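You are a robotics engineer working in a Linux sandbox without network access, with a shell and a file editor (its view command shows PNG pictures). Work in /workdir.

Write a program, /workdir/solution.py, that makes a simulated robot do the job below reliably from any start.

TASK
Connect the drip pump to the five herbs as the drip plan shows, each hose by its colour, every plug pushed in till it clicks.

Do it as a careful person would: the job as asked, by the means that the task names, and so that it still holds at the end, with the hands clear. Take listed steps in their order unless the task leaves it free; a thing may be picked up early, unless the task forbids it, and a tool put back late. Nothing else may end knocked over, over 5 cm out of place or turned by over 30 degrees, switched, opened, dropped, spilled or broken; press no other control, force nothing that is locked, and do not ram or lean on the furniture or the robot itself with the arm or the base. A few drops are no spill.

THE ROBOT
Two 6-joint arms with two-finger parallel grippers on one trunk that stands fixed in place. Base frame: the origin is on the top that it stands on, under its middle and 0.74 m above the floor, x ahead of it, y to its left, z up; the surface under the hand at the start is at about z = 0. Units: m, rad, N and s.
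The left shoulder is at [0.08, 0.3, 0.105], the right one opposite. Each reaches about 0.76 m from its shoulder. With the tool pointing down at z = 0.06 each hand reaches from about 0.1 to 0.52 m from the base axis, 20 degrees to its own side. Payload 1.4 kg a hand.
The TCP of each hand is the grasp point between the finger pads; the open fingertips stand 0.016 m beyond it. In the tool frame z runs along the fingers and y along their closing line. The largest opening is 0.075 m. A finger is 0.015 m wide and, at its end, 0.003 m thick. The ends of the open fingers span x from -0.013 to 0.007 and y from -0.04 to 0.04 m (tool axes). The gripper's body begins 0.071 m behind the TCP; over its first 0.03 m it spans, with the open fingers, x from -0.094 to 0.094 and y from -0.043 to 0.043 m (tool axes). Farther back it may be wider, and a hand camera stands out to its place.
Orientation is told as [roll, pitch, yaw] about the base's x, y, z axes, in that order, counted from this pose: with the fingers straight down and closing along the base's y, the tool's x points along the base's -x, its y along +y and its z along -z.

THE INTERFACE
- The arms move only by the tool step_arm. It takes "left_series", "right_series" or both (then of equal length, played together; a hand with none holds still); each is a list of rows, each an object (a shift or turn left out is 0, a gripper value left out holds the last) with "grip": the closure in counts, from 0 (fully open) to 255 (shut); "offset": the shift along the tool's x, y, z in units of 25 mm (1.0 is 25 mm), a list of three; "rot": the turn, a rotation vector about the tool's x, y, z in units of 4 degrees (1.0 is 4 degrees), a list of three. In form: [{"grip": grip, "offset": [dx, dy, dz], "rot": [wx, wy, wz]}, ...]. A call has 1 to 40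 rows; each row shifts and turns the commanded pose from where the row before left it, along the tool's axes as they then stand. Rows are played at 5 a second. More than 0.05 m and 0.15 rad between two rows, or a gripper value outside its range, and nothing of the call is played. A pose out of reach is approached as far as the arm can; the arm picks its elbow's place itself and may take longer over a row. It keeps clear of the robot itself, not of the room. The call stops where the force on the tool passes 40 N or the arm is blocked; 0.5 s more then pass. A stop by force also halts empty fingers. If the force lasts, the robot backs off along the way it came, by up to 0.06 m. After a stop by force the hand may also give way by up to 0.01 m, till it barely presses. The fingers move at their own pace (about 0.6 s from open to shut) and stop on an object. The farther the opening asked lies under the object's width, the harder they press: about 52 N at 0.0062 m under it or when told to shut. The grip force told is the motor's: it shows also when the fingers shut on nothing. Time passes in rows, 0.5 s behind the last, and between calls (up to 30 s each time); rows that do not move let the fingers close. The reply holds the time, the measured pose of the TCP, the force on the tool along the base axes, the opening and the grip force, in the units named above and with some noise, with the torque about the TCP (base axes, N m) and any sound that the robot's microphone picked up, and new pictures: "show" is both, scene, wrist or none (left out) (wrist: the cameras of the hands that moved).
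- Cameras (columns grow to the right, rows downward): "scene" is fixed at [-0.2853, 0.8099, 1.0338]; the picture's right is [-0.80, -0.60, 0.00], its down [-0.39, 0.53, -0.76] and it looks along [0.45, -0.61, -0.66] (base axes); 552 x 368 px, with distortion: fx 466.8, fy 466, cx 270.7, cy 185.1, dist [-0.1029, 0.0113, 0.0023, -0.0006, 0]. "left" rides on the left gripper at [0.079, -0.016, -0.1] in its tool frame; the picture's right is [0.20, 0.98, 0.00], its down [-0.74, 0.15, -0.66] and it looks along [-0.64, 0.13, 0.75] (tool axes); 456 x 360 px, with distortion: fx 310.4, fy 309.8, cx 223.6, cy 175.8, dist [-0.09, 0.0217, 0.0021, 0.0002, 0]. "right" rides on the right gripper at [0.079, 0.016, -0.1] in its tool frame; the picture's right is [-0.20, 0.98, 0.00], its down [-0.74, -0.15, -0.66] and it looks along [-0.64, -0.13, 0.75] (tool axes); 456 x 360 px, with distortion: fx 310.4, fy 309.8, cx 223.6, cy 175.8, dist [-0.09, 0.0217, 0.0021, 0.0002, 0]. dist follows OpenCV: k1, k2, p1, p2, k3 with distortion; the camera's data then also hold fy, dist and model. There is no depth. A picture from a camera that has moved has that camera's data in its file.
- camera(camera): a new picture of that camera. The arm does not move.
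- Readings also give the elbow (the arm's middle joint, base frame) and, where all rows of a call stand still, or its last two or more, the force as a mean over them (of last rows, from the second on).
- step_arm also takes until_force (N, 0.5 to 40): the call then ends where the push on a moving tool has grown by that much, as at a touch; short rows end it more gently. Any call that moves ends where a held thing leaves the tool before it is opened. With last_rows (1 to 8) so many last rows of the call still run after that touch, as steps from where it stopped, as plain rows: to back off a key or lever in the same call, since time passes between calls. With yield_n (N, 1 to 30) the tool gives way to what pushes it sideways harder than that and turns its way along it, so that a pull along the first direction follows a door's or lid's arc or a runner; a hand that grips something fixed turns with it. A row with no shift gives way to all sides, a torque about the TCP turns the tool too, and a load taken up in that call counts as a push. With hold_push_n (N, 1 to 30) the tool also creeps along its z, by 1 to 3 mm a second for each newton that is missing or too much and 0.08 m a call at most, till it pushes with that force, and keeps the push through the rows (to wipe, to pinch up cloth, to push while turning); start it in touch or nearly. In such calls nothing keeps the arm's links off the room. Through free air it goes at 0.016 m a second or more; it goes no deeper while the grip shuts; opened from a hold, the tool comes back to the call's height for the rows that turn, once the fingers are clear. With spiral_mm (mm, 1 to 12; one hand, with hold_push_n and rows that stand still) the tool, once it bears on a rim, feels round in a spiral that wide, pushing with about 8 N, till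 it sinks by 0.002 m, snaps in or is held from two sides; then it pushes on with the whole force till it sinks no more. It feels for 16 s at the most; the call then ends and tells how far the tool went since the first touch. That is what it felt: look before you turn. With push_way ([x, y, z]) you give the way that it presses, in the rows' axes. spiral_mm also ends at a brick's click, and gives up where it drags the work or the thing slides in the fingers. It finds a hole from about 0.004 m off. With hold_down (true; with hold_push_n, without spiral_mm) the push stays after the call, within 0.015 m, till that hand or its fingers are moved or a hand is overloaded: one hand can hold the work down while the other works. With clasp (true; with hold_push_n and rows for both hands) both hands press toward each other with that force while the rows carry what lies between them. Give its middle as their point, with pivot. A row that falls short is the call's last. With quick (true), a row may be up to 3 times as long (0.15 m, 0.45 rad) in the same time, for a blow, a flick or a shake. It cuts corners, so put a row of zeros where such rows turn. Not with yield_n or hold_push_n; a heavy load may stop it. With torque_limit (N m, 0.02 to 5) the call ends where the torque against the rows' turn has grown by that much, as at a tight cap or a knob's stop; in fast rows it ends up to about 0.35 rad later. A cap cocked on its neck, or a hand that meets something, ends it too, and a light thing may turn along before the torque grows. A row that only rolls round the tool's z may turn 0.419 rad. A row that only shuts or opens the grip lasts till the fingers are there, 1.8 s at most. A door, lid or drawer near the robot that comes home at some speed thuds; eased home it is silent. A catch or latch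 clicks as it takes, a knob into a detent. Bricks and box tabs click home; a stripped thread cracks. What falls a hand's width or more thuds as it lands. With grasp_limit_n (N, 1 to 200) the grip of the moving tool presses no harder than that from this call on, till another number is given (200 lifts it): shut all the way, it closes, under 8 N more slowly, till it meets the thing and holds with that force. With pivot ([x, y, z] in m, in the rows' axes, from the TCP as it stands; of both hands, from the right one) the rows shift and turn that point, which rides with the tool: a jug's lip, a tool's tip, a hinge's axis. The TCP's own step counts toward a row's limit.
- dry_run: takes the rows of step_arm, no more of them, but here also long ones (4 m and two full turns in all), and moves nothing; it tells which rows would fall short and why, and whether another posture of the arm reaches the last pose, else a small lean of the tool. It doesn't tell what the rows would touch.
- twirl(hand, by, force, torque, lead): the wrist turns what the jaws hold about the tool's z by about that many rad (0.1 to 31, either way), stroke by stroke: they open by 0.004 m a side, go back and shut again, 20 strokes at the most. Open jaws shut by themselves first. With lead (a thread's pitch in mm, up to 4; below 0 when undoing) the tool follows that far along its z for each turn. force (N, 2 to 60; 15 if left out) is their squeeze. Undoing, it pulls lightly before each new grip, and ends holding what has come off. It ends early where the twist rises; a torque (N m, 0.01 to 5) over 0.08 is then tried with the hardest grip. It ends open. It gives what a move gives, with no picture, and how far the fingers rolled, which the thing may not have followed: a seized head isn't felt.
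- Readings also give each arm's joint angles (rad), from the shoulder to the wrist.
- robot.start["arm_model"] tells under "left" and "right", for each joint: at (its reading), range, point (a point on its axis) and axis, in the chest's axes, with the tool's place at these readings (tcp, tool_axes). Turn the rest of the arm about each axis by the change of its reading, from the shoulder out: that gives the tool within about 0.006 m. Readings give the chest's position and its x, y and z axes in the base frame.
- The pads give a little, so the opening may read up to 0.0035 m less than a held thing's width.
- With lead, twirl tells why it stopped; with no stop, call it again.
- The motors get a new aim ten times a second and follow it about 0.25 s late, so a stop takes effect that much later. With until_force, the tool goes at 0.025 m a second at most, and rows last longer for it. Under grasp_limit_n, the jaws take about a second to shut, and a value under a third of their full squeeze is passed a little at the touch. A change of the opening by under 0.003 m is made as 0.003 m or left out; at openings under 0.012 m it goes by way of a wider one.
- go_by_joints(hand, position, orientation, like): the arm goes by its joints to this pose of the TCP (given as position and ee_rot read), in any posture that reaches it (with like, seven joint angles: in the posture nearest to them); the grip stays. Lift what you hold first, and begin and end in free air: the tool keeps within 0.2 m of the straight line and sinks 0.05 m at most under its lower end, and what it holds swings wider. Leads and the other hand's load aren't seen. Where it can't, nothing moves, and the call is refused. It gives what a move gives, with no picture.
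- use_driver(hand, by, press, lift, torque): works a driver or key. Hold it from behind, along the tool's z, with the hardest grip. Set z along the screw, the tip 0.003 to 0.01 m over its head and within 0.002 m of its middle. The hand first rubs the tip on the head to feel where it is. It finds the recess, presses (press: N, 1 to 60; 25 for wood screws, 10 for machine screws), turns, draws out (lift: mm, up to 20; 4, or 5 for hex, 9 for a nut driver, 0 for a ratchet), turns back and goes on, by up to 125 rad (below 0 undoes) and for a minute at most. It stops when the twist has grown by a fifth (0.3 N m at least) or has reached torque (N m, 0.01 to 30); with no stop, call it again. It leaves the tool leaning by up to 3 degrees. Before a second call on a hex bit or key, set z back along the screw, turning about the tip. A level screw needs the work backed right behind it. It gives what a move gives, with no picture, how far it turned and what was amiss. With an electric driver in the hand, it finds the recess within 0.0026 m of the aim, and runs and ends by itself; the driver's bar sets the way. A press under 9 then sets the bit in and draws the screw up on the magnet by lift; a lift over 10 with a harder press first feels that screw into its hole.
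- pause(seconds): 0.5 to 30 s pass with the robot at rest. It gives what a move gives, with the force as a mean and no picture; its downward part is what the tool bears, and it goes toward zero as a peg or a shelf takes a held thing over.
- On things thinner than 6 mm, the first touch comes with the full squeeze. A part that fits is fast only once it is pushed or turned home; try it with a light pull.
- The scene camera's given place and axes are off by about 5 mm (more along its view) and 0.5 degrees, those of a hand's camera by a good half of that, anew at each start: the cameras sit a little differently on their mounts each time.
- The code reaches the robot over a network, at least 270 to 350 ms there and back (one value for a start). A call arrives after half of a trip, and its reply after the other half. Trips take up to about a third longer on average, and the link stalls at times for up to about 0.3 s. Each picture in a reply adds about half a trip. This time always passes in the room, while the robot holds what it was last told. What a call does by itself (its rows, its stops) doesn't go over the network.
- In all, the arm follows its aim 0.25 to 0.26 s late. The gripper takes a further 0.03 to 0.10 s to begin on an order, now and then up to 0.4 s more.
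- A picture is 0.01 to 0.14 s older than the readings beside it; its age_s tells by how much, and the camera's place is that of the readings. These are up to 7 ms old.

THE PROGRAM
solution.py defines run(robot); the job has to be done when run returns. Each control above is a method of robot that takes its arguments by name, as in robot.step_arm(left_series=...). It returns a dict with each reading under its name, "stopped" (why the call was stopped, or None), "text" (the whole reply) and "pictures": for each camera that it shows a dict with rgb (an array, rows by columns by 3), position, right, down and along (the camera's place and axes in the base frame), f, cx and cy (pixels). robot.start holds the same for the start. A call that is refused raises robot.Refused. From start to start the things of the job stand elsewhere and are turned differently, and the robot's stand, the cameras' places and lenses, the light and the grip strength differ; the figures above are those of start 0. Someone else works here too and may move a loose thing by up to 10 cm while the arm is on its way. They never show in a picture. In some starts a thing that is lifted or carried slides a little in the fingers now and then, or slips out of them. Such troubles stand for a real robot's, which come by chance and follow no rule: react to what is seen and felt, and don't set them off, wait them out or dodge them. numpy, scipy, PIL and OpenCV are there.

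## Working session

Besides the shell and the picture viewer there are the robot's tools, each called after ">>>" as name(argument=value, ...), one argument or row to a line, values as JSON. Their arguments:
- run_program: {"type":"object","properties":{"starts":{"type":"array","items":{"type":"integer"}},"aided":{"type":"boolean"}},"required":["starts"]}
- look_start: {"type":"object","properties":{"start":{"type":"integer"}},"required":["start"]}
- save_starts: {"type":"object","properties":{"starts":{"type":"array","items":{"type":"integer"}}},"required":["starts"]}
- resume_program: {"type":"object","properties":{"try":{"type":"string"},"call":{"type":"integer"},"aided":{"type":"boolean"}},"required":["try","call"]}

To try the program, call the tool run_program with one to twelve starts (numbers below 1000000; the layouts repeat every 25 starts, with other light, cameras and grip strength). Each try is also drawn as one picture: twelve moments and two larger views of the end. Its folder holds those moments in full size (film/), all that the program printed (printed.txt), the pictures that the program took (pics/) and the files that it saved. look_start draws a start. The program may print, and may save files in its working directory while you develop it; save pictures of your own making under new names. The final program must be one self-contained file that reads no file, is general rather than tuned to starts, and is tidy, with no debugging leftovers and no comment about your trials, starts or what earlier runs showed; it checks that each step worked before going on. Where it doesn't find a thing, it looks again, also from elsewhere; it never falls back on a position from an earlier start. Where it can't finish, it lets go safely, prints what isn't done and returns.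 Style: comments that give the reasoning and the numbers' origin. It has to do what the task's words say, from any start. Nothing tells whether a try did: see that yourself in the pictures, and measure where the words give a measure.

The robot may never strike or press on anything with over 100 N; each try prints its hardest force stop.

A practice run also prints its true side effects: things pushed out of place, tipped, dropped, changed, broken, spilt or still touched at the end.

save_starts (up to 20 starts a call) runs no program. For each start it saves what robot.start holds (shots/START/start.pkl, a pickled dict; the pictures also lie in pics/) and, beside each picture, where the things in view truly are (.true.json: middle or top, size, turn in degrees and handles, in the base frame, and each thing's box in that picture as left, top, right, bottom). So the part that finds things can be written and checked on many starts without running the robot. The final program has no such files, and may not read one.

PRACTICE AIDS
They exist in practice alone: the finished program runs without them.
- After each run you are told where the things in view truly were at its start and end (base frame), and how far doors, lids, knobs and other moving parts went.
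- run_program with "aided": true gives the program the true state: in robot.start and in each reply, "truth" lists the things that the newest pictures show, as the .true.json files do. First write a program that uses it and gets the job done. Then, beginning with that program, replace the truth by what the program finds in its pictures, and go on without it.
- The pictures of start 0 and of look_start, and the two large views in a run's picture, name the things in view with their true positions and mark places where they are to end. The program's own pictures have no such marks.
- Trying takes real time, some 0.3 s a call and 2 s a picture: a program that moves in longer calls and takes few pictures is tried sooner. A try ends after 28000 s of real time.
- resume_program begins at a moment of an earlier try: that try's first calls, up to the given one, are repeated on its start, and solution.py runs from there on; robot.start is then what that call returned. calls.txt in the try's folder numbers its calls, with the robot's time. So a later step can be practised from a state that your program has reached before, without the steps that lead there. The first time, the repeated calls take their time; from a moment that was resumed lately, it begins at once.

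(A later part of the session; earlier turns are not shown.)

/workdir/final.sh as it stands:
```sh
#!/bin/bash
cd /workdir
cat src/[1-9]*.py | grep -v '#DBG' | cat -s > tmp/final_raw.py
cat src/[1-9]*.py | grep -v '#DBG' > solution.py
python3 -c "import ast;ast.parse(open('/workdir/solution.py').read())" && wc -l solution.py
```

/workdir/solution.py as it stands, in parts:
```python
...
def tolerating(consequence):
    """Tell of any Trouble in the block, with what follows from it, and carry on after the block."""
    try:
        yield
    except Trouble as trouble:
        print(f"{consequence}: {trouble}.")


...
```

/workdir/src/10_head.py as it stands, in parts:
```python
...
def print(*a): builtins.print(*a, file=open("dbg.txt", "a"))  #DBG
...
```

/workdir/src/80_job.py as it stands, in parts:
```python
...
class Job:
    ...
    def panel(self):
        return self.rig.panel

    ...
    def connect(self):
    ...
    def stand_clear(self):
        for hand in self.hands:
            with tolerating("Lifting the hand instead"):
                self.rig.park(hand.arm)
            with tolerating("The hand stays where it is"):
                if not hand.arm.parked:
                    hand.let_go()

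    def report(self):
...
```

```bash
cd /workdir && cat src/80_job.py | sed -n 330,615p
```

```text
            return (0.15 * stretch.crowding + 0.3 * bool(self.panel.loops_round(stretch.place[None], 0.02))
                    + 0.1 * sum(np.linalg.norm(stretch.place - place) < 0.04 for place in self.fumbled))

        def holds(view, near, hands):
            """Ways to take the hose, those nearest to a place and with the fewest drawbacks first."""
            stretches = [s for s in find_hose(view, colour, self.panel)
                         if np.linalg.norm([s.place - end, s.place - self.expected[other]], axis=1).min() > 0.05]
            for stretch in sorted(stretches, key=lambda s: np.linalg.norm(s.place - near) + drawback(s)):
                for way in (stretch.axis, -stretch.axis):
                    stretch = Plug(colour, stretch.place, way)
                    for hand, grasp in self.grasps(stretch, hands, np.radians([15]), EASY_ROLLS, depth=0.002, room=HOSE_R):
                        yield hand, grasp, stretch

        for share in (0.2, 0.55, 0.2, 0.8):
            view = next(self.views_of(end + share * (self.expected[other] - end)), None)
            hold = next(holds(view, end, self.hands), None) if view else None
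            # Where a hose arches, it seems to lie elsewhere till the camera is in line with it.
            for _ in range(3 if hold else 0):
                hand, grasp, stretch = hold
                print("  tug", hand.arm.name, show(stretch), showg(grasp))  #DBG
                hold = next((h for h in holds(hand.hover(grasp, stretch), stretch.place, [hand])
                             if h[2].axis @ stretch.axis > 0.5), None)
                if not hold:
                    break
                if np.linalg.norm(hold[2].place - stretch.place) < 0.02:
                    return self.draw(*hold, end, index)
        raise Trouble(f"the {colour} hose cannot be reached")

    def draw(self, hand, grasp, stretch, end, index):
        rig, arm = self.rig, hand.arm
        tail = np.linalg.norm(stretch.place - end)
        # Toward the robot and along the hose, so that the plug has to follow.
        ideal = stretch.shifted(0.06 * (stretch.place - end) / tail - 0.15 * self.panel.inward)
        self.tether(index)
        if rig.tether:                  # only the hose that is seen to be there can be counted on
            anchor, length = rig.tether
            rig.tether = anchor, min(length, np.linalg.norm(stretch.place - anchor) + 0.07)
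        spot = self.resting_spot(hand, grasp.laid_down(), ideal)
        self.fumbled.append(stretch.place)
        rig.tag = "hose"  #DBG
        hand.approach(grasp, stretch)
        rig.look(arm)  #DBG
        hand.descend(grasp, stretch)
        hand.squeeze(LIGHT / 2)         # a hose that is held fast then runs through the fingers
        print("   gap", arm.opening, "to", show(spot))  #DBG
        if not 0.6 * 2 * HOSE_R < arm.opening < 1.4 * 2 * HOSE_R:
            raise Trouble(f"the fingers did not close on the {stretch.colour} hose alone")
        self.fumbled.pop()
        hand.grasp = grasp
        hand.put_down(spot, 0.05)
        self.moved(index, spot.place + tail * (end - spot.place) / np.linalg.norm(end - spot.place) * [1, 1, 0])

    def look_closely(self, hand, grasp, plug, index):
        """Go above a plug and measure it once more, as it may have been moved meanwhile."""
        if plug.aloft:                  # up there it has no neighbours, and its place is less sure
            seen = locate_plug(plug.views + [hand.hover(grasp, plug, AJAR + 0.01)], plug)
            print("   seen aloft", show(seen), np.round(seen.shares, 2), hand.truth(None, seen))  #DBG
            if seen.shares[-1] < 0.45 or np.linalg.norm(seen.place - plug.place) > 0.02:
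                raise Trouble(f"the {plug.colour} plug is not where it was seen")
            axis = seen.axis - np.cross(UP, heading(plug.yaw)) * (np.cross(UP, heading(plug.yaw)) @ seen.axis)
            trusted = axis @ heading(plug.yaw) > 0 and seen.axis @ plug.axis > 0.7
            return Plug(plug.colour, seen.place, axis / np.linalg.norm(axis) if trusted else plug.axis)
        view = hand.hover(grasp, plug)
        seen = [p for p in self.loose_plugs(view, index)
                if np.linalg.norm(p.place - plug.place) < 0.03 and abs(p.axis @ plug.axis) > 0.8]
        print("   seen", [show(p) for p in seen])  #DBG
        if seen:
            plug = Plug(plug.colour, seen[0].place, seen[0].axis * np.sign(seen[0].axis @ plug.axis))
        if not grasp.reverse:           # this also finds white, which may not show in the hand's shadow
            fit = fit_plug(view, plug, np.array([0.003, 0.0015 if seen else 0.003, 0.0015, 0.08, 0.08]))
            print("   fit ", show(fit), hand.truth(view, fit))  #DBG
            if fit.quality > 0.38:
                plug, seen = fit, True
        if not seen:
            raise Trouble(f"the {plug.colour} plug is not where it was seen")
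        return plug

    def fetch(self, index, setbacks):
        """Bring a loose plug to its socket, or at least to where it is easier to take."""
        plug = self.find(index)
        if not plug and self.standing_out(index) is not None:       # it stayed there when it slipped
            self.panel.seated[index] = self.hose_of(index)[0]
            return
        if plug and self.unwound < 2 and self.would_wind(plug, index):
            self.unwound += 1
            print("  would wind")  #DBG
            return self.tug(index, plug)
        self.tether(index)
        way = self.choose(plug, index, setbacks) if plug and self.missed < 2 else None
        self.rig.tether = None
        if not way:
            self.missed = 0
            return self.tug(index, plug)
        hand, grasp, spot, onward = way
        print("  take", hand.arm.name, showg(grasp), "onward" if onward else "hand over", spot and show(spot), "t %.0f" % self.rig.reply["time"])  #DBG
        self.missed += 1
        plug = self.look_closely(hand, grasp, plug, index)
        flatter = Grasp.planned(TILT + np.clip(plug.pitch, 0, 0.12))        # its nose may lie on a hose
        hand.pick(grasp if spot or hand.posture(flatter, plug) is None else flatter, plug)
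        self.missed = 0
        self.tether(index)
        if spot:
            self.moved(index, spot.place)
            if not onward:
                self.handed.add(index)
                return hand.put_down(spot)
            hand.press_flat(spot)
        self.moved(index, self.panel.socket(index) - 0.06 * self.panel.inward)
        clicked = hand.insert(plug.colour, index)
        self.panel.seated[index] = plug.colour
        if clicked:
            self.clicked.add(index)
            hand.let_go()
        elif hand.press_home(plug.colour, index):
            self.clicked.add(index)

    def standing_out(self, index):
        """Look at a socket: how far its plug is short of home, or None if it holds no such plug."""
        panel, colour = self.panel, self.hose_of(index)[0]
        plug = Plug(colour, panel.socket(index) - (BARREL_HALF + DETENT / 2) * panel.inward, panel.inward)
        for hand in self.servers(index):
            view = hand.hover(Grasp.planned(), plug, 0.075)
            self.rig.log[-1]["tag"] = "check"  #DBG
            seen = fit_plug(view, plug, np.array([0.002, 0.002, 0.0004, 0.02, 0.01]))
            share = PlugPatch(view, colour, seen.place).match(seen.place, seen.axis)[0]
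            print("  check", index, show(seen), "out %.1f share %.2f" % ((panel.gap(seen.place) - BARREL_HALF) * 1000, share), hand.truth(view, seen))  #DBG
            ring = fit_sockets(view, panel, panel.socket(index)[None], np.array([0.002, 0.002, 0.001]))[1]
            print("    ring q %.2f" % ring)  #DBG
            # A bare ring shows 0.7 of its edges or more, one with a plug in it about 0.3.
            if ring < 0.6 and (seen.quality > 0.5 or seen.quality > 0.35 and share > 0.5):
                return panel.gap(seen.place) - BARREL_HALF
        return None

    def finish_plug(self, index):
        """Push home a plug that sits in its hole without having clicked, with the other hand if that
        reaches. If it withstands this too, a pull tells whether it is fast all the same, or whether
        something is caught under it."""
        colour = self.hose_of(index)[0]
        if self.standing_out(index) is None:
            del self.panel.seated[index]
            raise Trouble(f"the {colour} plug has dropped out of its socket")
        if index in self.stubborn:
            self.stubborn.remove(index)
            hand = self.servers(index)[0]
            if hand.pull_out(colour, index):
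                del self.panel.seated[index]
                raise Trouble(f"the {colour} plug has to go in anew")
            hand.let_go()
        elif not self.servers(index)[-1].press_home(colour, index):
            self.stubborn.add(index)
            raise Trouble(f"the {colour} plug does not click")
        self.clicked.add(index)

    def empty_hands(self, index):
        """After trouble: lay down what is held, away from the panel, and open the fingers."""
        for hand in self.hands:
            with tolerating("Letting go where the hand is"):
                if hand.grasp and hand.holds_plug() and index not in self.panel.seated:
                    colour = self.hose_of(index)[0]
                    if hand.draw_back():
                        spot = self.resting_spot(hand, hand.grasp.laid_down(), hand.grasp.plug(colour, hand.arm.pose))
                        self.moved(index, spot.place)
                        hand.put_down(spot)
                    else:
                        self.panel.seated[index] = colour
            with tolerating("The hand could not be lifted"):
                if hand.grasp or not hand.arm.parked and hand.arm.opening < AJAR - 0.002:
                    hand.let_go()
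        self.rig.tether = None

    def seat(self, index):
        print("socket", index, self.hose_of(index)[0], "t %.0f" % self.rig.reply["time"])  #DBG
        setbacks = self.missed = self.unwound = 0
        for _ in range(STEPS):
            if index in self.clicked or self.rig.reply["time"] > PATIENCE:
                return
            try:
                if index in self.panel.seated:
                    self.finish_plug(index)
                else:
                    self.fetch(index, setbacks)
                setbacks = 0
            except Trouble as trouble:
                print(f"Trying again: {trouble}.")
                setbacks += 1
                self.awkward.add(index)
                if isinstance(trouble, Snag):
                    hands = np.array([arm.pose[0] for arm in self.rig.arms])
                    self.strained |= self.clicked & {self.hose_of(index)[1], *self.panel.loops_round(hands, 0.08)}
                self.empty_hands(index)

    def check(self):
        """Hoses that cross may have pulled on plugs that were seated before."""
        for index in sorted(self.clicked, key=lambda index: SOCKETS[index]):
            with tolerating("Going by the click alone"):
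                out = self.standing_out(index)
                # The picture tells only to about 1 mm. A plug that has crept back doesn't click anew.
                if out is not None and (out > 0.0013 or index in self.strained):
                    print("  crept back", index in self.strained)  #DBG
                    self.strained.discard(index)
                    self.servers(index)[0].press_home(self.hose_of(index)[0], index)
                    out = self.standing_out(index)
                if out is None or out > 0.7 * DETENT:
                    self.clicked.remove(index)
                if out is None:
                    del self.panel.seated[index]
            self.empty_hands(index)

    def assign(self, plugs):
        """Settle which end of each hose goes where, and where to look for it first. Returns the sockets
        whose plugs were not seen to lie open."""
        doubtful = []
        for colour, (outlet, pot) in self.plan.items():
            # The end that lies toward the pot's side goes to the pot, so the hose makes no loop.
            side = np.sign(SOCKETS[pot]) * self.panel.left
            ends = sorted((plug for plug in plugs if plug.colour == colour), key=lambda p: p.place @ side)
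            places = [plug.place for plug in ends]
            if not ends:
                places = [np.array([0.3, 0, 0]) + reach * side for reach in (-0.22, 0.22)]
            elif np.linalg.norm(places[0] - places[-1]) < 0.2:      # one end only: the hose runs back
                places = sorted([places[0], places[0] - HOSE_LENGTH * np.sign(ends[0].axis @ side) * side],
                                key=lambda place: place @ side)
            for index, place in ((outlet, places[0]), (pot, places[-1])):
                self.expected[index] = place
                if not any(plug.place is place and self.lies_open(plug) for plug in ends):
                    doubtful.append(index)
        return doubtful

    def lay_open(self, index):
        """Draw a plug into the open while no hose is plugged in that this could pull out again."""
        print("open", index, self.hose_of(index)[0], "t %.0f" % self.rig.reply["time"])  #DBG
        for _ in range(3):
            with tolerating("Trying again"):
                plug = self.find(index)
                if plug and self.lies_open(plug):
                    return
                self.tug(index, plug)
            self.empty_hands(index)

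    def connect(self):
        plugs = self.survey()
        print("plugs", [show(p) for p in plugs])  #DBG
        self.plan = self.read_plan()
        for index in self.assign(plugs):
            self.lay_open(index)
        # Hoses next to the panel go first, before seated ones hang over them.
        hoses = sorted(self.plan.values(), key=lambda ends: min(self.panel.gap(self.expected[i]) for i in ends))
        for again in range(ROUNDS):
            for outlet, pot in hoses:
                self.seat(pot)
                # Tied to the pump, a hose can hardly be turned to suit the one hand that reaches its pot.
                if pot in self.panel.seated or again:
                    self.seat(outlet)
            self.check()
            if len(self.clicked) == 2 * len(hoses):
                break

    def stand_clear(self):
        for hand in self.hands:
            with tolerating("Lifting the hand instead"):
                self.rig.park(hand.arm)
            with tolerating("The hand stays where it is"):
                if not hand.arm.parked:
                    hand.let_go()

    def report(self):
        if not self.plan:
            print("Not done: no hose is connected.")
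        for colour, (outlet, pot) in self.plan.items():
            for index, name in ((outlet, f"outlet {outlet + 1}"), (pot, f"pot {pot - len(OUTLETS) + 1} from the left")):
                if index not in self.clicked:
                    print(f"Not done: the {colour} hose has not clicked in at {name}.")
        if self.plan and len(self.clicked) == 2 * len(self.plan):
            print("All five hoses are connected as the plan shows.")


def run(robot):
    job = Job(robot)
    try:  #DBG
        with tolerating("Giving up"):
            job.connect()
        job.stand_clear()
        job.report()
    finally:  #DBG
        builtins.print("clicked", sorted(job.clicked), "seated", sorted(job.panel.seated), "t %.0f" % job.rig.reply["time"])  #DBG
        pickle.dump((robot.start, job.rig.log), open("log.pkl", "wb"))  #DBG
```

```bash
cd /workdir && python3 - <<'EOF'
p='src/80_job.py'
s=open(p).read()
i=s.index('def run(robot):')
s=s[:i]+'''def run(robot):
    job = Job(robot)
    JOBS.append(job)  #DBG
    with tolerating("Giving up"):
        job.connect()
    job.stand_clear()
    job.report()
JOBS, plain_run = [], run  #DBG
def run(robot):  #DBG
    try:  #DBG
        plain_run(robot)  #DBG
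    finally:  #DBG
        job = JOBS[-1]  #DBG
        builtins.print("clicked", sorted(job.clicked), "seated", sorted(job.panel.seated), "t %.0f" % job.rig.reply["time"])  #DBG
        pickle.dump((robot.start, job.rig.log), open("log.pkl", "wb"))  #DBG
'''
open(p,'w').write(s)
EOF
./final.sh && python3 dev/lint.py; sed -n 1,262p solution.py
```

```text
2030 solution.py
unused local settle now_axes
unused local take_seated miss
spacing 49 def tolerating(consequence):
word 166 self.command, self.aim = self.q, self.read      # as joints, and as the pose rows start from
long 1307 124
word 1502 for arm in rig.arms:            # the hands start over the racks, close to the plan's board
word 1665 def lies_open(self, plug):
long 1676 121
long 1775 123
word 1975 if not any(plug.place is place and self.lies_open(plug) for plug in ends):
word 1979 def lay_open(self, index):
word 1984 if plug and self.lies_open(plug):
word 1993 self.lay_open(index)
"""Connect the drip pump to the herbs as the drip plan shows.

The arms' readings are off by degrees, so the program first calibrates each arm against what
its hand camera sees. It then reads the plan and takes the plugs one by one: find, grasp, line
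up with the socket in the hand camera, push till it clicks, check.

Units are m, rad and N. "True" poses are calibrated ones; "read" poses are the robot's own.
"""
import contextlib
import itertools

import cv2
import numpy as np
from scipy.optimize import least_squares
from scipy.spatial.transform import Rotation

UP = np.array([0.0, 0.0, 1.0])

# The parts' sizes, measured in calibrated hand-camera pictures.
BARREL_R, BARREL_HALF = 0.008, 0.014    # a plug's coloured barrel; its middle is the plug's origin
PIN_R, PIN_END = 0.003, 0.026           # the brass pin ahead of it
COLLAR_R, COLLAR_END = 0.004, 0.0218    # the black collar behind it
HOSE_R, HOSE_LENGTH = 0.003, 0.43
SOCKET_Z, PANEL_TOP = 0.050, 0.10       # pump and racks stand in one row, their fronts flush
# Places along that row, to the left of the pump's middle: outlets 1 to 5, then the six pots.
OUTLETS = [0.08, 0.04, 0.0, -0.04, -0.08]
POTS = [0.38, 0.28, 0.18, -0.18, -0.28, -0.38]
SOCKETS = np.array(OUTLETS + POTS)

# Hose colours as (log R/G, log B/G) once the grey table is made neutral; brass reads as yellow.
CHROMA = {"red": (1.15, -0.12), "green": (-0.35, -0.68), "blue": (-0.5, 0.45),
          "yellow": (0.2, -1.0)}
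COLOURS = list(CHROMA) + ["white"]

# A finger's front edge slopes by 42 degrees. With the hand leaning back that much from the plug,
# the finger stays behind the barrel's front and the hand's body clears the pump's tank.
TILT = np.radians(41)


class Trouble(Exception):
    """A step did not work out; the caller decides whether to try again."""


class Snag(Trouble):
    """A hand was stopped or held back, so it may have pulled on a hose."""


@contextlib.contextmanager
def tolerating(consequence):
    """Tell of any Trouble in the block, with what follows from it, and carry on after the block."""
    try:
        yield
    except Trouble as trouble:
        print(f"{consequence}: {trouble}.")


# ---------------------------------------------------------------------------- geometry

POINTING_DOWN = np.diag([-1.0, 1.0, -1.0])


def turn(vector):
    return cv2.Rodrigues(np.asarray(vector, float))[0]


def turn_vector(matrix):
    return Rotation.from_matrix(matrix).as_rotvec()


def wrap(angle):
    return (angle + np.pi) % (2 * np.pi) - np.pi


def heading(yaw, pitch=0.0):
    return np.array([np.cos(yaw) * np.cos(pitch), np.sin(yaw) * np.cos(pitch), np.sin(pitch)])


def hand_axes(yaw, tilt, roll=0.0):
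    """Tool axes with the fingers tilted from straight down toward yaw, rolled about that heading."""
    return turn(yaw * UP) @ turn([roll, 0, 0]) @ turn([0, -tilt, 0]) @ POINTING_DOWN


class Panel:
    """The common front of the pump and the racks."""

    def __init__(self, x, y, yaw):
        self.middle = np.array([x, y, SOCKET_Z])
        self.yaw = yaw
        self.inward = heading(yaw)
        self.left = heading(yaw + np.pi / 2)
        self.seated = {}                # the colour of the plug in each socket that has one

    def socket(self, index):
        return self.middle + np.multiply.outer(SOCKETS[index], self.left)

    def gap(self, points):
        """How far points lie in front of the panel."""
        return (self.middle - points) @ self.inward

    def clearance(self, points):
        """Distance to the panel, to the tank and plants (9 mm behind it, 0.19 m high) and to the
        plan's board (0.1 m behind it)."""
        gap, z = self.gap(points), points[..., 2]
        return np.min([np.maximum(gap, z - PANEL_TOP), np.maximum(gap + 0.009, z - 0.19),
                       gap + 0.1], axis=0)

    def plug_clearance(self, points):
        """Distance to the seated plugs, which stand out by 0.045 m with the hose's stiff end."""
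        ahead = np.maximum(self.gap(points) - 0.045 + BARREL_R, 0)
        return min((np.linalg.norm([ahead, (points - self.socket(index)) @ self.left,
                                    points[:, 2] - SOCKET_Z], axis=0).min() - BARREL_R
                    for index in self.seated), default=1.0)

    def loops_round(self, points, margin=0.0):
        """The sockets of those connected hoses that hang round any of the points. Such a hose lies
        like half an ellipse from its plugs' collars on; its droop takes a twentieth of its length."""
        along = (points - self.middle) @ self.left
        ahead = np.maximum(self.gap(points) - BARREL_HALF - COLLAR_END, 0)
        sockets = []
        for one, two in itertools.combinations(self.seated, 2):
            middle, half = (SOCKETS[one] + SOCKETS[two]) / 2, abs(SOCKETS[one] - SOCKETS[two]) / 2
            depth = np.sqrt(max(2 * (0.95 * HOSE_LENGTH / np.pi) ** 2 - half ** 2, 1e-4))
            if (self.seated[one] == self.seated[two]
                    and np.hypot((along - middle) / (half + margin), ahead / (depth + margin)).min() < 1):
                sockets += [one, two]
        return sockets


# ---------------------------------------------------------------------------- arms

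class Arm:
    """One arm's kinematics, calibration and latest readings."""

    JOINTS = [0, 1, 3, 4, 5, 6]         # the readings' third joint is a dummy
    # The calibration, as prior and spread: six joint offsets, a shift of the whole arm, the
    # camera's shift and turn on its mount, and for the wrist's pitch and yaw the sag per N m and
    # the play that the hand's weight takes up.
    PRIOR = np.r_[np.zeros(15), np.radians([0.4, 1.0, 1.0, 0.5])]
    SPREAD = np.r_[np.radians([0.7, 0.5, 1.2, 2.5, 2.5, 3.0]), 0.012, 0.006, 0.006,
                   [0.003] * 3, np.radians([0.3] * 3), np.radians([0.2, 0.5, 0.3, 0.2])]
    # Measured: the joints give like springs (N m per rad), and friction makes each trail its
    # command by a fixed angle.
    STIFFNESS = np.array([250, 250, 250, 15, 17, 15])
    FRICTION = np.array([0.0007, 0.002, 0.0015, 0.007, 0.007, 0.007])
    # Under a push the wrist's pitch and yaw bend further than they read (rad per N m).
    FLEX = np.radians([0, 0, 0, 0.25, 0.7, 0])

    def __init__(self, start, name):
        self.name = name
        self.side = 1 if name == "left" else -1
        model, chest = start["arm_model"][name], np.array(start["chest position"])
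        self.zero = np.array(model["at"])[self.JOINTS]
        self.limits = np.array(model["range"])[self.JOINTS]
        self.points = np.array(model["point"])[self.JOINTS] + chest
        axes = np.array(model["axis"])[self.JOINTS]
        self.axes = axes / np.linalg.norm(axes, axis=1, keepdims=True)
        self.tcp = np.array(model["tcp"]) + chest
        self.tool = Rotation.from_matrix(np.array(model["tool_axes"]).T).as_matrix()
        self.calibration = self.PRIOR.copy()
        self.table_colour = None
        self.parked = False
        self.note(start)
        self.aim_at_reading()

    def aim_at_reading(self):
        self.command, self.aim = self.q, self.read      # as joints, and as the pose rows start from
        self.slack = np.zeros(6)        # how far each joint trails its command through friction

    def note(self, reply):
        self.opening = reply[self.name + "_finger_gap"]
        self.read = (np.array(reply[self.name + "_position"]),
                     Rotation.from_euler("xyz", reply[self.name + "_ee_rot"]).as_matrix()
                     @ POINTING_DOWN)
        # The pose is told more finely than the joints, so these are refined to agree with it.
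        q = np.array(reply[self.name + "_joint angles"])[self.JOINTS]
        miss, jacobian = self.miss(q, *self.read)
        self.q = q + np.linalg.solve(jacobian.T @ jacobian + 2e-5 * np.eye(6), jacobian.T @ miss)

    def chain(self, q):
        """The TCP's place and axes, and a point on and the direction of each joint's axis."""
        axes, shift = np.eye(3), np.zeros(3)
        points, directions = np.empty((6, 3)), np.empty((6, 3))
        for i in range(6):
            points[i], directions[i] = axes @ self.points[i] + shift, axes @ self.axes[i]
            axes = axes @ turn(self.axes[i] * (q[i] - self.zero[i]))
            shift = points[i] - axes @ self.points[i]
        return axes @ self.tcp + shift, axes @ self.tool, points, directions

    def wrist_load(self, q):
        """The weight's torque on the wrist's pitch and yaw joints, from rough link masses."""
        place, axes, points, directions = self.chain(q)
        masses = np.array([0.45, 0.4, 0.6])
        centres = np.array([(points[3] + points[4]) / 2, points[5], place + axes @ [-0.04, 0, -0.11]])
        return np.array([np.cross(masses[j - 3:] @ (centres[j - 3:] - points[j]), -9.8 * UP)
                         @ directions[j] for j in (3, 4)])

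    @staticmethod
    def joint_error(load, calibration):
        error = calibration[:6].copy()
        error[3:5] += calibration[15:17] * load + calibration[17:19] * np.tanh(load / 0.05)
        return error

    def true_pose(self, q):
        place, axes, _, _ = self.chain(q + self.joint_error(self.wrist_load(q), self.calibration))
        return place + self.calibration[6:9], axes

    @property
    def pose(self):
        return self.true_pose(self.q)

    def miss(self, q, place, axes):
        """What posture q lacks of a pose, and the Jacobian; turns count with a lever of 0.1 m."""
        at, now, points, directions = self.chain(q)
        return (np.r_[place - at, 0.1 * turn_vector(axes @ now.T)],
                np.vstack([np.cross(directions, at - points).T, 0.1 * directions.T]))

    def solve(self, place, axes, q, margin=0.04):
        """Joint readings that give this true pose, or come nearest to it, and the miss left."""
        q = np.array(q, float)
        low, high = self.limits[:, 0] + margin, self.limits[:, 1] - margin
        low[2] = 0.3                    # a straight elbow is a singularity
        for step in range(40):
            if step % 3 == 0:
                error = self.joint_error(self.wrist_load(q), self.calibration)
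            miss, jacobian = self.miss(q + error, place - self.calibration[6:9], axes)
            pull = jacobian.T @ miss
            jacobian[:, ((q <= low) & (pull < 0)) | ((q >= high) & (pull > 0))] = 0
            change = np.linalg.solve(jacobian.T @ jacobian + 2e-5 * np.eye(6), jacobian.T @ miss)
            size = np.abs(change).max()
            q = np.clip(q + change * 0.5 / max(size, 0.5), low, high)
            if size < 2e-4 and step % 3 == 0:
                break
        return q, np.linalg.norm(miss)

    def bearing(self, place):
        return np.arctan2(place[1] - self.points[0, 1], place[0] - self.points[0, 0])

    def reach(self, place, axes):
        """As solve, from a posture that faces the place with the wrist turned toward the goal."""
        bearing, forward = self.bearing(place), axes[:, 2] - axes[:, 0]
        twist = wrap(np.arctan2(forward[1], forward[0]) - bearing)
        return self.solve(place, axes, [bearing * self.axes[0, 2], 0.3, 1.7, 1.0, 1.57,
                                        np.clip(twist * self.side, -2, 2)])

    def outline(self, q, opening):
        """Points on the hand's outline: the fingertips first, then the rest."""
        place, axes, points, directions = self.chain(
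            q + self.joint_error(self.wrist_load(q), self.calibration))
        half = opening / 2
        corners = [(0.007, half + 0.003, 0.016), (-0.005, half + 0.003, 0.016),
                   (-0.025, half + 0.008, -0.009), (-0.049, half + 0.014, -0.027),
                   (0.007, half + 0.012, -0.02), (0.007, 0.043, -0.06), (0.01, 0.043, -0.09),
                   (-0.09, 0.043, -0.06), (-0.094, 0.043, -0.1), (-0.075, 0.03, -0.19)]
        local = [(x, s * y, z) for x, y, z in corners for s in (1, -1)]
        # The camera is a 25 mm cube on a stalk.
        local += [(0.085 + x, y - 0.017 * self.side, -0.105 + z)
                  for x, z in ((0.015, 0.012), (0.015, -0.015)) for y in (-0.013, 0.013)]
        # The wrist's yaw motor sticks out 0.055 m along its axis.
        motor = points[4] + 0.055 * self.side * directions[4] + 0.03 * np.r_[np.eye(3), -np.eye(3)]
        return np.vstack([place + np.array(local) @ axes.T, motor]) + self.calibration[6:9]
```

```bash
cd /workdir && grep -n "now_axes" src/*.py; grep -n "def take_seated" -A28 src/60_hand.py; for n in 1307 1676 1775; do sed -n "$((n-2)),$((n+2))p" solution.py; echo ...; done
```

```text
src/50_motion.py:143:            now, now_axes = arm.pose
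src/50_motion.py:145:            if np.linalg.norm(miss) > 0.003: print("      settle", np.round(miss * 1000, 1), np.round(np.degrees(turn_vector(axes @ now_axes.T)), 1), np.round(arm.force))  #DBG
394:    def take_seated(self, colour, index):
395-        """Take a plug that sits in its hole anew, square to the socket and with the hand flatter,
396-        which shortens the wrist's lever by a quarter. Returns the socket's place."""
397-        rig, arm, panel = self.rig, self.arm, self.rig.panel
398-        socket = self.sockets.get(index, panel.socket(index))
399-        plug = Plug(colour, socket - (BARREL_HALF + DETENT) * panel.inward, panel.inward)
400-        grasp = Grasp.planned(FLATTEST, depth=0.007)
401-        place, axes = grasp.pose(plug.place, plug.yaw)
402-        rig.tag = "regrasp"  #DBG
403-        if self.grasp:
404-            self.grasp = None
405-            rig.follow(arm, [], grip=grip_for(AJAR), rest=1)
406-        else:
407-            rig.travel(arm, arm.reach(place + 0.03 * UP, axes)[0], grip=grip_for(AJAR))
408-            rig.settle(arm, place + 0.018 * UP, axes, 0.002, tries=2)
409-        miss = rig.settle(arm, place, axes, 0.0012)
410-        print("   regrasp miss", np.round(miss * 1000, 1))  #DBG
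411-        rig.look(arm)  #DBG
412-        self.shut_on(grasp, plug, FULL)
413-        rig.heard = ""
414-        return socket
415-
416-    def press_home(self, colour, index):
417-        """Push hard on a plug that sits in its hole. Returns whether it clicked."""
418-        self.push(self.take_seated(colour, index), (5, 11, 17, 22, 26, 30))
419-        self.let_go()
420-        return "snap" in self.rig.heard
421-
422-    def pull_out(self, colour, index):
        if plug.quality < 0.43:         # weak for a plug in hand: it may have slid out of that range
            slid = max((fit_plug(view, guess.shifted(ahead * guess.axis + up * UP), spread, True)
                        for ahead in (-0.008, -0.003, 0.003, 0.008) for up in (-0.005, 0.002)), key=lambda fit: fit.quality)
            if slid.quality > plug.quality + 0.04:
                plug = slid
...
        hose = np.r_[np.linspace(plug.place, bend, 5), np.linspace(bend, end, 20)[:7]]
        for socket in self.panel.loops_round(hose):
            beyond, *others = ([plug.place, end, self.panel.socket(index)] - self.panel.socket(socket)) @ self.panel.left
            if abs(beyond) > 0.02 and all(beyond * other < 0 for other in others):
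                return True
...
                for way in (stretch.axis, -stretch.axis):
                    stretch = Plug(colour, stretch.place, way)
                    for hand, grasp in self.grasps(stretch, hands, np.radians([15]), EASY_ROLLS, depth=0.002, room=HOSE_R):
                        yield hand, grasp, stretch

...
```

```bash
cd /workdir && awk '/^# -+ calibr/{f=1} /^# -+ the job/{f=0} f' solution.py | sed -n 1,345p
```

```text
# ---------------------------------------------------------------------------- calibration

class Adjustment:
    """Fits the arms' calibrations and the panel's place to the plugs and sockets seen in many
    views. The plugs fix the table's plane, the sockets' spacing fixes the scale, and the open
    fingertips tie each camera to its hand."""

    def __init__(self, arms, views, panel):
        self.arms, self.views, self.panel = arms, views, panel
        self.rings = [find_rings(view) for view in views]
        self.tips = [find_fingertips(view) if view.opening > 0.07 else None for view in views]
        self.ring_marks = [(np.zeros(0, int), np.zeros((0, 2))) for _ in views]
        self.plug_marks = [[] for _ in views]
        self.plugs = []
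        seen = [(i, plug) for i, view in enumerate(views) for colour in COLOURS
                for plug in find_plugs(view, colour, Panel(panel.middle[0] + 0.05, 0, 0))
                if plug.whole and plug.barrel > 0.7 and plug.range < 0.55]
        # Uncalibrated views agree within 0.12 m, and a hose's two ends lie far wider apart.
        for i, plug in sorted(seen, key=lambda item: item[1].range):
            same = [k for k, other in enumerate(self.plugs) if other.colour == plug.colour
                    and np.linalg.norm(other.place - plug.place) < 0.12]
            if not same:
                self.plugs.append(plug)
            self.plug_marks[i].append((same[0] if same else len(self.plugs) - 1, plug.pixel))

    def match_rings(self):
        """Place the row of sockets by vote, then name each ring seen."""
        hits = [view.hit(rings, SOCKET_Z * UP) for view, rings in zip(self.views, self.rings) if len(rings)]
        if sum(map(len, hits)) < 12:
            raise Trouble("too few sockets were seen")
        x = np.median(np.vstack(hits)[:, 0])
        best = None
        for yaw in np.radians(np.arange(-12, 12.1, 1.5)):
            panel = Panel(x, 0, yaw)
            points = np.vstack([view.hit(rings, panel.middle, panel.inward)
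                                for view, rings in zip(self.views, self.rings) if len(rings)])
            along = (points[np.abs(points[:, 2] - SOCKET_Z) < 0.02] - panel.middle) @ panel.left
            for shift in np.arange(-0.2, 0.2, 0.003):
                off = np.abs(along[:, None] - shift - SOCKETS).min(axis=1)
                votes = np.maximum(1 - off / 0.015, 0).sum()
                if best is None or votes > best[0]:
                    best = (votes, Panel(*(panel.middle + shift * panel.left)[:2], yaw))
        self.panel = best[1]
        self.name_rings(0.018)

    def name_rings(self, tolerance):
        sockets = self.panel.socket(slice(None))
        for i, (view, rings) in enumerate(zip(self.views, self.rings)):
            if len(rings):
                points = view.hit(rings, self.panel.middle, self.panel.inward)
                off = np.linalg.norm(points[:, None] - sockets, axis=2)
                near = off.min(axis=1) < tolerance
                self.ring_marks[i] = (off.argmin(axis=1)[near], rings[near])

    def fit(self, *losses):
        """Returns the median error in pixels of each arm's views."""
        size = len(Arm.PRIOR)
        count = size * len(self.arms)
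        prior = np.r_[np.tile(Arm.PRIOR, len(self.arms)), self.panel.middle[:2],
                      self.panel.yaw, np.ravel([[*plug.place[:2], BARREL_R] for plug in self.plugs])]
        # A plug may lie on another hose, so its height is only nearly known.
        spread = np.r_[np.tile(Arm.SPREAD, len(self.arms)), 0.1, 0.1, 0.1,
                       np.tile([0.2, 0.2, 0.0006], len(self.plugs))]
        values = prior.copy()
        values[:count] = np.concatenate([arm.calibration for arm in self.arms])
        posed = {}

        def errors(values):
            sockets = Panel(*values[count:count + 3]).socket(slice(None))
            plugs = values[count + 3:].reshape(-1, 3)
            result = []
            for view, marks, (names, rings), tips in zip(self.views, self.plug_marks, self.ring_marks,
                                                         self.tips):
                calibration = values[size * self.arms.index(view.arm):][:size]
                if posed.get(view) != calibration.tobytes():
                    posed[view] = calibration.tobytes()
                    view.calibrate(calibration)
                points = [sockets[names]] + [plugs[k] for k, _ in marks]
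                pixels = [rings] + [pixel for _, pixel in marks]
                if tips is not None:
                    points.append(view.tool[0] + FINGERTIPS @ view.tool[1].T)
                    pixels.append(tips)
                result.append((view.project(np.vstack(points)) - np.vstack(pixels)).ravel())
            return result

        # Marks are good to half a pixel; the robust loss drops a plug that was moved meanwhile.
        for loss in losses:
            values = least_squares(lambda v: np.r_[np.concatenate(errors(v)) / 0.5, (v - prior) / spread],
                                   values, x_scale=np.minimum(spread, 0.01), loss=loss, f_scale=2.5,
                                   max_nfev=15, ftol=1e-4).x
        for k, arm in enumerate(self.arms):
            arm.calibration = values[size * k:size * (k + 1)]
        self.panel = Panel(*values[count:count + 3])
        for plug, place in zip(self.plugs, values[count + 3:].reshape(-1, 3)):
            plug.place = place
        left = errors(values)
        return [np.median(np.abs(np.concatenate([e for e, view in zip(left, self.views) if view.arm is arm])))
                for arm in self.arms]

    def run(self):
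        self.fit("linear", "soft_l1", "cauchy")
        self.match_rings()
        self.fit("soft_l1", "cauchy")
        self.name_rings(0.005)
        return self.fit("cauchy")


# ---------------------------------------------------------------------------- motion

OPEN, SHUT = 0, 255


def grip_for(opening):
    return int(round(255 * (1 - opening / 0.075)))


class Rig:
    """Moves the arms through true poses, clear of the table and the panel, and takes pictures."""

    def __init__(self, robot):
        self.robot = robot
        self.arms = [Arm(robot.start, name) for name in ("left", "right")]
        self.panel = Panel(0.41, 0.0, 0.0)      # a cautious bound until it has been seen
        self.reply = robot.start
        self.heard = ""
        self.tether = None              # where the hose in hand is plugged in, and its free length

    def other(self, arm):
        return self.arms[1 - self.arms.index(arm)]

    def take(self, reply):
        self.reply = reply
        self.heard += "".join(line for line in reply["text"].splitlines() if line.startswith("heard"))
        for arm in self.arms:
            arm.note(reply)
        return reply

    def step(self, arm, rows, **options):
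        try:
            return self.take(self.robot.step_arm(**{arm.name + "_series": rows}, **options))
        except self.robot.Refused as refusal:
            self.reset_aim(arm)
            raise Trouble(f"the robot refused a move: {refusal}") from refusal

    @staticmethod
    def rows(start, goal, step, turn_step):
        """Rows of at most these lengths that lead straight from one read pose to another."""
        (place, axes), rows = start, []
        rotation = turn_vector(axes.T @ goal[1])
        count = int(max(np.linalg.norm(goal[0] - place) / step, np.linalg.norm(rotation) / turn_step)) + 1
        for _ in range(count):
            rows.append({"offset": (axes.T @ (goal[0] - place) / count / 0.025).tolist(),
                         "rot": (rotation / count / np.radians(4)).tolist()})
            axes = axes @ turn(rotation / count)
        return rows

    def follow(self, arm, path, grip=None, rest=0, look=False, step=0.03, **options):
        """Command these postures in turn, in rows of at most step; rest adds rows that stand still.
        With look, it returns the hand camera's View. A stop comes a good row late, and at the usual
        step that adds some 15 N where the hand has caught a hose."""
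        rows, arm.parked = [], False
        for q in path:
            goal = arm.chain(q)[:2]
            rows += self.rows(arm.aim, goal, step, 0.14)
            arm.slack = np.clip(arm.slack + q - arm.command, -Arm.FRICTION, Arm.FRICTION)
            arm.command, arm.aim = q, goal
        rows = rows + [{} for _ in range(rest)] or [{}]
        if grip is not None:
            rows[0]["grip"] = grip
        while rows:
            now, rows = rows[:40], rows[40:]
            reply = self.step(arm, now, show="wrist" if look and not rows else "none", **options)
            if reply["stopped"]:
                self.reset_aim(arm)
                raise Snag(f"the {arm.name} arm {reply['stopped']}")
            if "out of reach" in reply["text"]:
                self.reset_aim(arm)
                raise Trouble(f"the {arm.name} arm fell short of its goal")
        return self.look(arm) if look else None

    def admits(self, arm, path):
        """Whether the robot, which knows its own shape, would follow this path to its end."""
        poses = [arm.aim] + [arm.chain(q)[:2] for q in path[::-1 - len(path) // 40][::-1]]
        rows = [row for start, goal in zip(poses, poses[1:]) for row in self.rows(start, goal, 1, 4)]
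        try:
            return "fall short" not in self.robot.dry_run(**{arm.name + "_series": rows})["text"]
        except self.robot.Refused:      # longer than it will think through
            return False

    def look(self, arm):
        pictures = self.reply["pictures"]
        if arm.name not in pictures:
            pictures = self.robot.camera(camera=arm.name)["pictures"]
        return View(pictures[arm.name], arm)

    def reset_aim(self, arm):
        """Rows are relative to a commanded pose that the robot doesn't tell, and a stop changes it.
        One absolute move, to where the hand is, makes it known again."""
        reply = self.reply
        arm.aim_at_reading()
        try:
            self.take(self.robot.go_by_joints(hand=arm.name, position=reply[arm.name + "_position"],
                                              orientation=reply[arm.name + "_ee_rot"],
                                              like=reply[arm.name + "_joint angles"]))
        except self.robot.Refused as refusal:
            print(f"The {arm.name} arm's aim stays as it is: {refusal}")

    def clearance(self, arm, q, opening=0.03):
        """The hand's least distances from the panel and the robot's three feet, and from the table."""
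        points = arm.outline(q, opening)
        feet = [(a.points[0, :2], 0.06) for a in self.arms] + [(np.zeros(2), 0.045)]
        room = min(np.maximum(np.linalg.norm(points[:, :2] - middle, axis=1) - radius,
                              points[:, 2] - 0.16).min() for middle, radius in feet)
        return min(self.panel.clearance(points).min(), room), points[:, 2].min()

    def line(self, arm, q, place, axes, spacing=0.02):
        """Joint readings along a straight line from posture q to a true pose."""
        start, start_axes = arm.true_pose(q)
        rotation = turn_vector(axes @ start_axes.T)
        count = int(max(np.linalg.norm(place - start) / spacing, np.linalg.norm(rotation) / 0.13)) + 1
        path = []
        for share in np.arange(1, count + 1) / count:
            q, _ = arm.solve(start + share * (place - start), turn(share * rotation) @ start_axes, q)
            path.append(q)
        return path

    def slide(self, arm, place, axes, **options):
        """A straight move to a true pose; the hand ends a few millimetres short."""
        return self.follow(arm, self.line(arm, arm.q, place, axes, spacing=0.028), **options)

    def settle(self, arm, place, axes, tolerance=0.001, tries=3):
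        """A short straight move to a true pose, with each joint's friction taken up first, repeated
        till the readings agree. Returns what is still missing."""
        if np.linalg.norm(turn_vector(arm.aim[1] @ arm.read[1].T)) > 0.17:      # a pull of some 15 N
            self.reset_aim(arm)
            raise Snag(f"something holds the {arm.name} hand back")
        for attempt in range(tries):
            path = self.line(arm, arm.q, place, axes)
            move = path[-1] - arm.q
            # Joints that are right to about 0.2 mm at the fingers are left alone.
            wanted = np.abs(move) > [0.0006, 0.0006, 0.0006, 0.0012, 0.0012, 0.008]
            lead = arm.command - arm.q + wanted * (Arm.FRICTION * np.sign(move) - arm.slack)
            self.follow(arm, [q + lead for q in [arm.q] + path], rest=2)
            now, now_axes = arm.pose
            miss = place - now
            if np.linalg.norm(miss) < tolerance or np.linalg.norm(miss) > 0.008 and attempt:
                break                   # there, or blocked
        return miss

    def sweep(self, arm, start, goal, straight):
        """Postures from start to goal, by the joints; with straight, the TCP keeps to a line."""
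        ends = arm.true_pose(start)[0], arm.true_pose(goal)[0]
        count = int(max(np.abs(goal - start).max() / 0.12, np.linalg.norm(ends[1] - ends[0]) / 0.028)) + 1
        path = []
        for share in np.arange(1, count + 1) / count:
            q = start + share * (goal - start)
            if straight:
                q, _ = arm.solve(ends[0] + share * (ends[1] - ends[0]), arm.true_pose(q)[1], q)
            path.append(q)
        return path

    def raised(self, arm, q, height, room=0.035):
        """The posture near q with the hand at least that high, and that far back from the panel."""
        place, axes = arm.true_pose(q)
        points = arm.outline(q, 0.03)
        shift = (max(0.0, height - points[:, 2].min()) * UP
                 - max(0.0, room - self.panel.clearance(points).min()) * self.panel.inward)
        q = arm.solve(place + shift, axes, q)[0]
        for _ in range(10):             # a stretched arm can only rise from the shoulder
            if arm.outline(q, 0.03)[:, 2].min() > height - 0.015:
                break
            q[1] -= 0.02
        return q

    def route(self, arm, goal, height=0.08):
        """A path to a posture, or None: up and back from the panel, across at a height that clears
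        the seated plugs, then down."""
        if np.abs(arm.command - arm.q).max() > 0.04:    # the aim drifts by about 1 mm a call
            self.reset_aim(arm)
        first, last = self.raised(arm, arm.q, height), self.raised(arm, goal, height)
        middle = arm.reach(np.array([0.26, 0.2 * arm.side, 0.15]), hand_axes(0, np.radians(25)))[0]
        tight = []
        for stops, straight in (([], True), ([], False), ([middle], True), ([middle], False)):
            stops = [first] + stops + [last]
            across = [q for a, b in zip(stops, stops[1:]) for q in self.sweep(arm, a, b, straight)]
            room, lowest = np.min([self.clearance(arm, q) for q in across], axis=0)
            if room < 0.002 or lowest < 0.02 or not all(self.within_tether(arm.true_pose(q)[0]) for q in across):
                continue
            path = self.sweep(arm, arm.q, first, True) + across + self.sweep(arm, last, goal, True)
            path = [q for before, q in zip([arm.q] + path, path) if np.abs(q - before).max() > 1e-3] or [goal]
            spare = min(room - 0.012, lowest - height + 0.015)
            if spare < 0:
                tight.append((spare, path))
            elif self.admits(arm, path):
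                return path
        return next((path for _, path in sorted(tight, key=lambda option: -option[0])
                     if self.admits(arm, path)), None)

    def within_tether(self, places, slack=0.0):
        if not self.tether:
            return np.ones(np.shape(places)[:-1], bool)
        anchor, length = self.tether
        return np.linalg.norm(places - anchor, axis=-1) < length - slack

    def unfold(self, arm):
        """Move the hand by 0.05 m to wherever there is room, if possible up and away from its foot."""
        place, axes = arm.pose
        least = min(self.clearance(arm, arm.q)[0], 0.01) - 0.001
        for pitch, swing in itertools.product((0.6, 0.1), (0, 0.8, -0.8, 1.6, -1.6, np.pi)):
            path = self.line(arm, arm.q, place + 0.05 * heading(arm.bearing(place) + swing, pitch), axes)
            if min(self.clearance(arm, q)[0] for q in path) > least and self.admits(arm, path):
                self.follow(arm, path)
                return

    def go(self, arm, goal, height, **options):
        """Take a route to a posture. Close to its own body the robot admits none till the arm unfolds."""
        for attempt in range(3):
            if attempt:
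                self.unfold(arm)
            path = self.route(arm, goal, height)
            if path:
                return self.follow(arm, path, **options)
        raise Trouble(f"the {arm.name} arm has no clear way")

    def travel(self, arm, goal, height=0.08, **options):
        self.park(self.other(arm))
        return self.go(arm, goal, height, **options)

    def park(self, arm):
        """Swing an arm aside, stretched so far that its elbow leaves the middle too."""
        if not arm.parked:
            aside = arm.reach(np.array([0.2, 0.54 * arm.side, 0.19]), hand_axes(1.0 * arm.side, 0.4))[0]
            self.go(arm, aside, 0.09)
            arm.parked = True

# ---------------------------------------------------------------------------- handling one plug

# Around a plug the fingers open only this far, so as not to take a neighbouring hose with it.
AJAR = 0.023
# Grips in N. The pads' friction is about 1, so the table turns a plug in a loose grip, and a light
# one slips at some 15 N, long before a snagged hose tears. Only the push needs the full one.
LOOSE, LIGHT, FULL = 1.5, 8, 200
# From this tilt the camera sees a plug's pin over its barrel, and the wrist can take most headings.
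STEEP = np.radians(22)
# At the sockets' height the hand can lean back this far before its camera nears the table.
```

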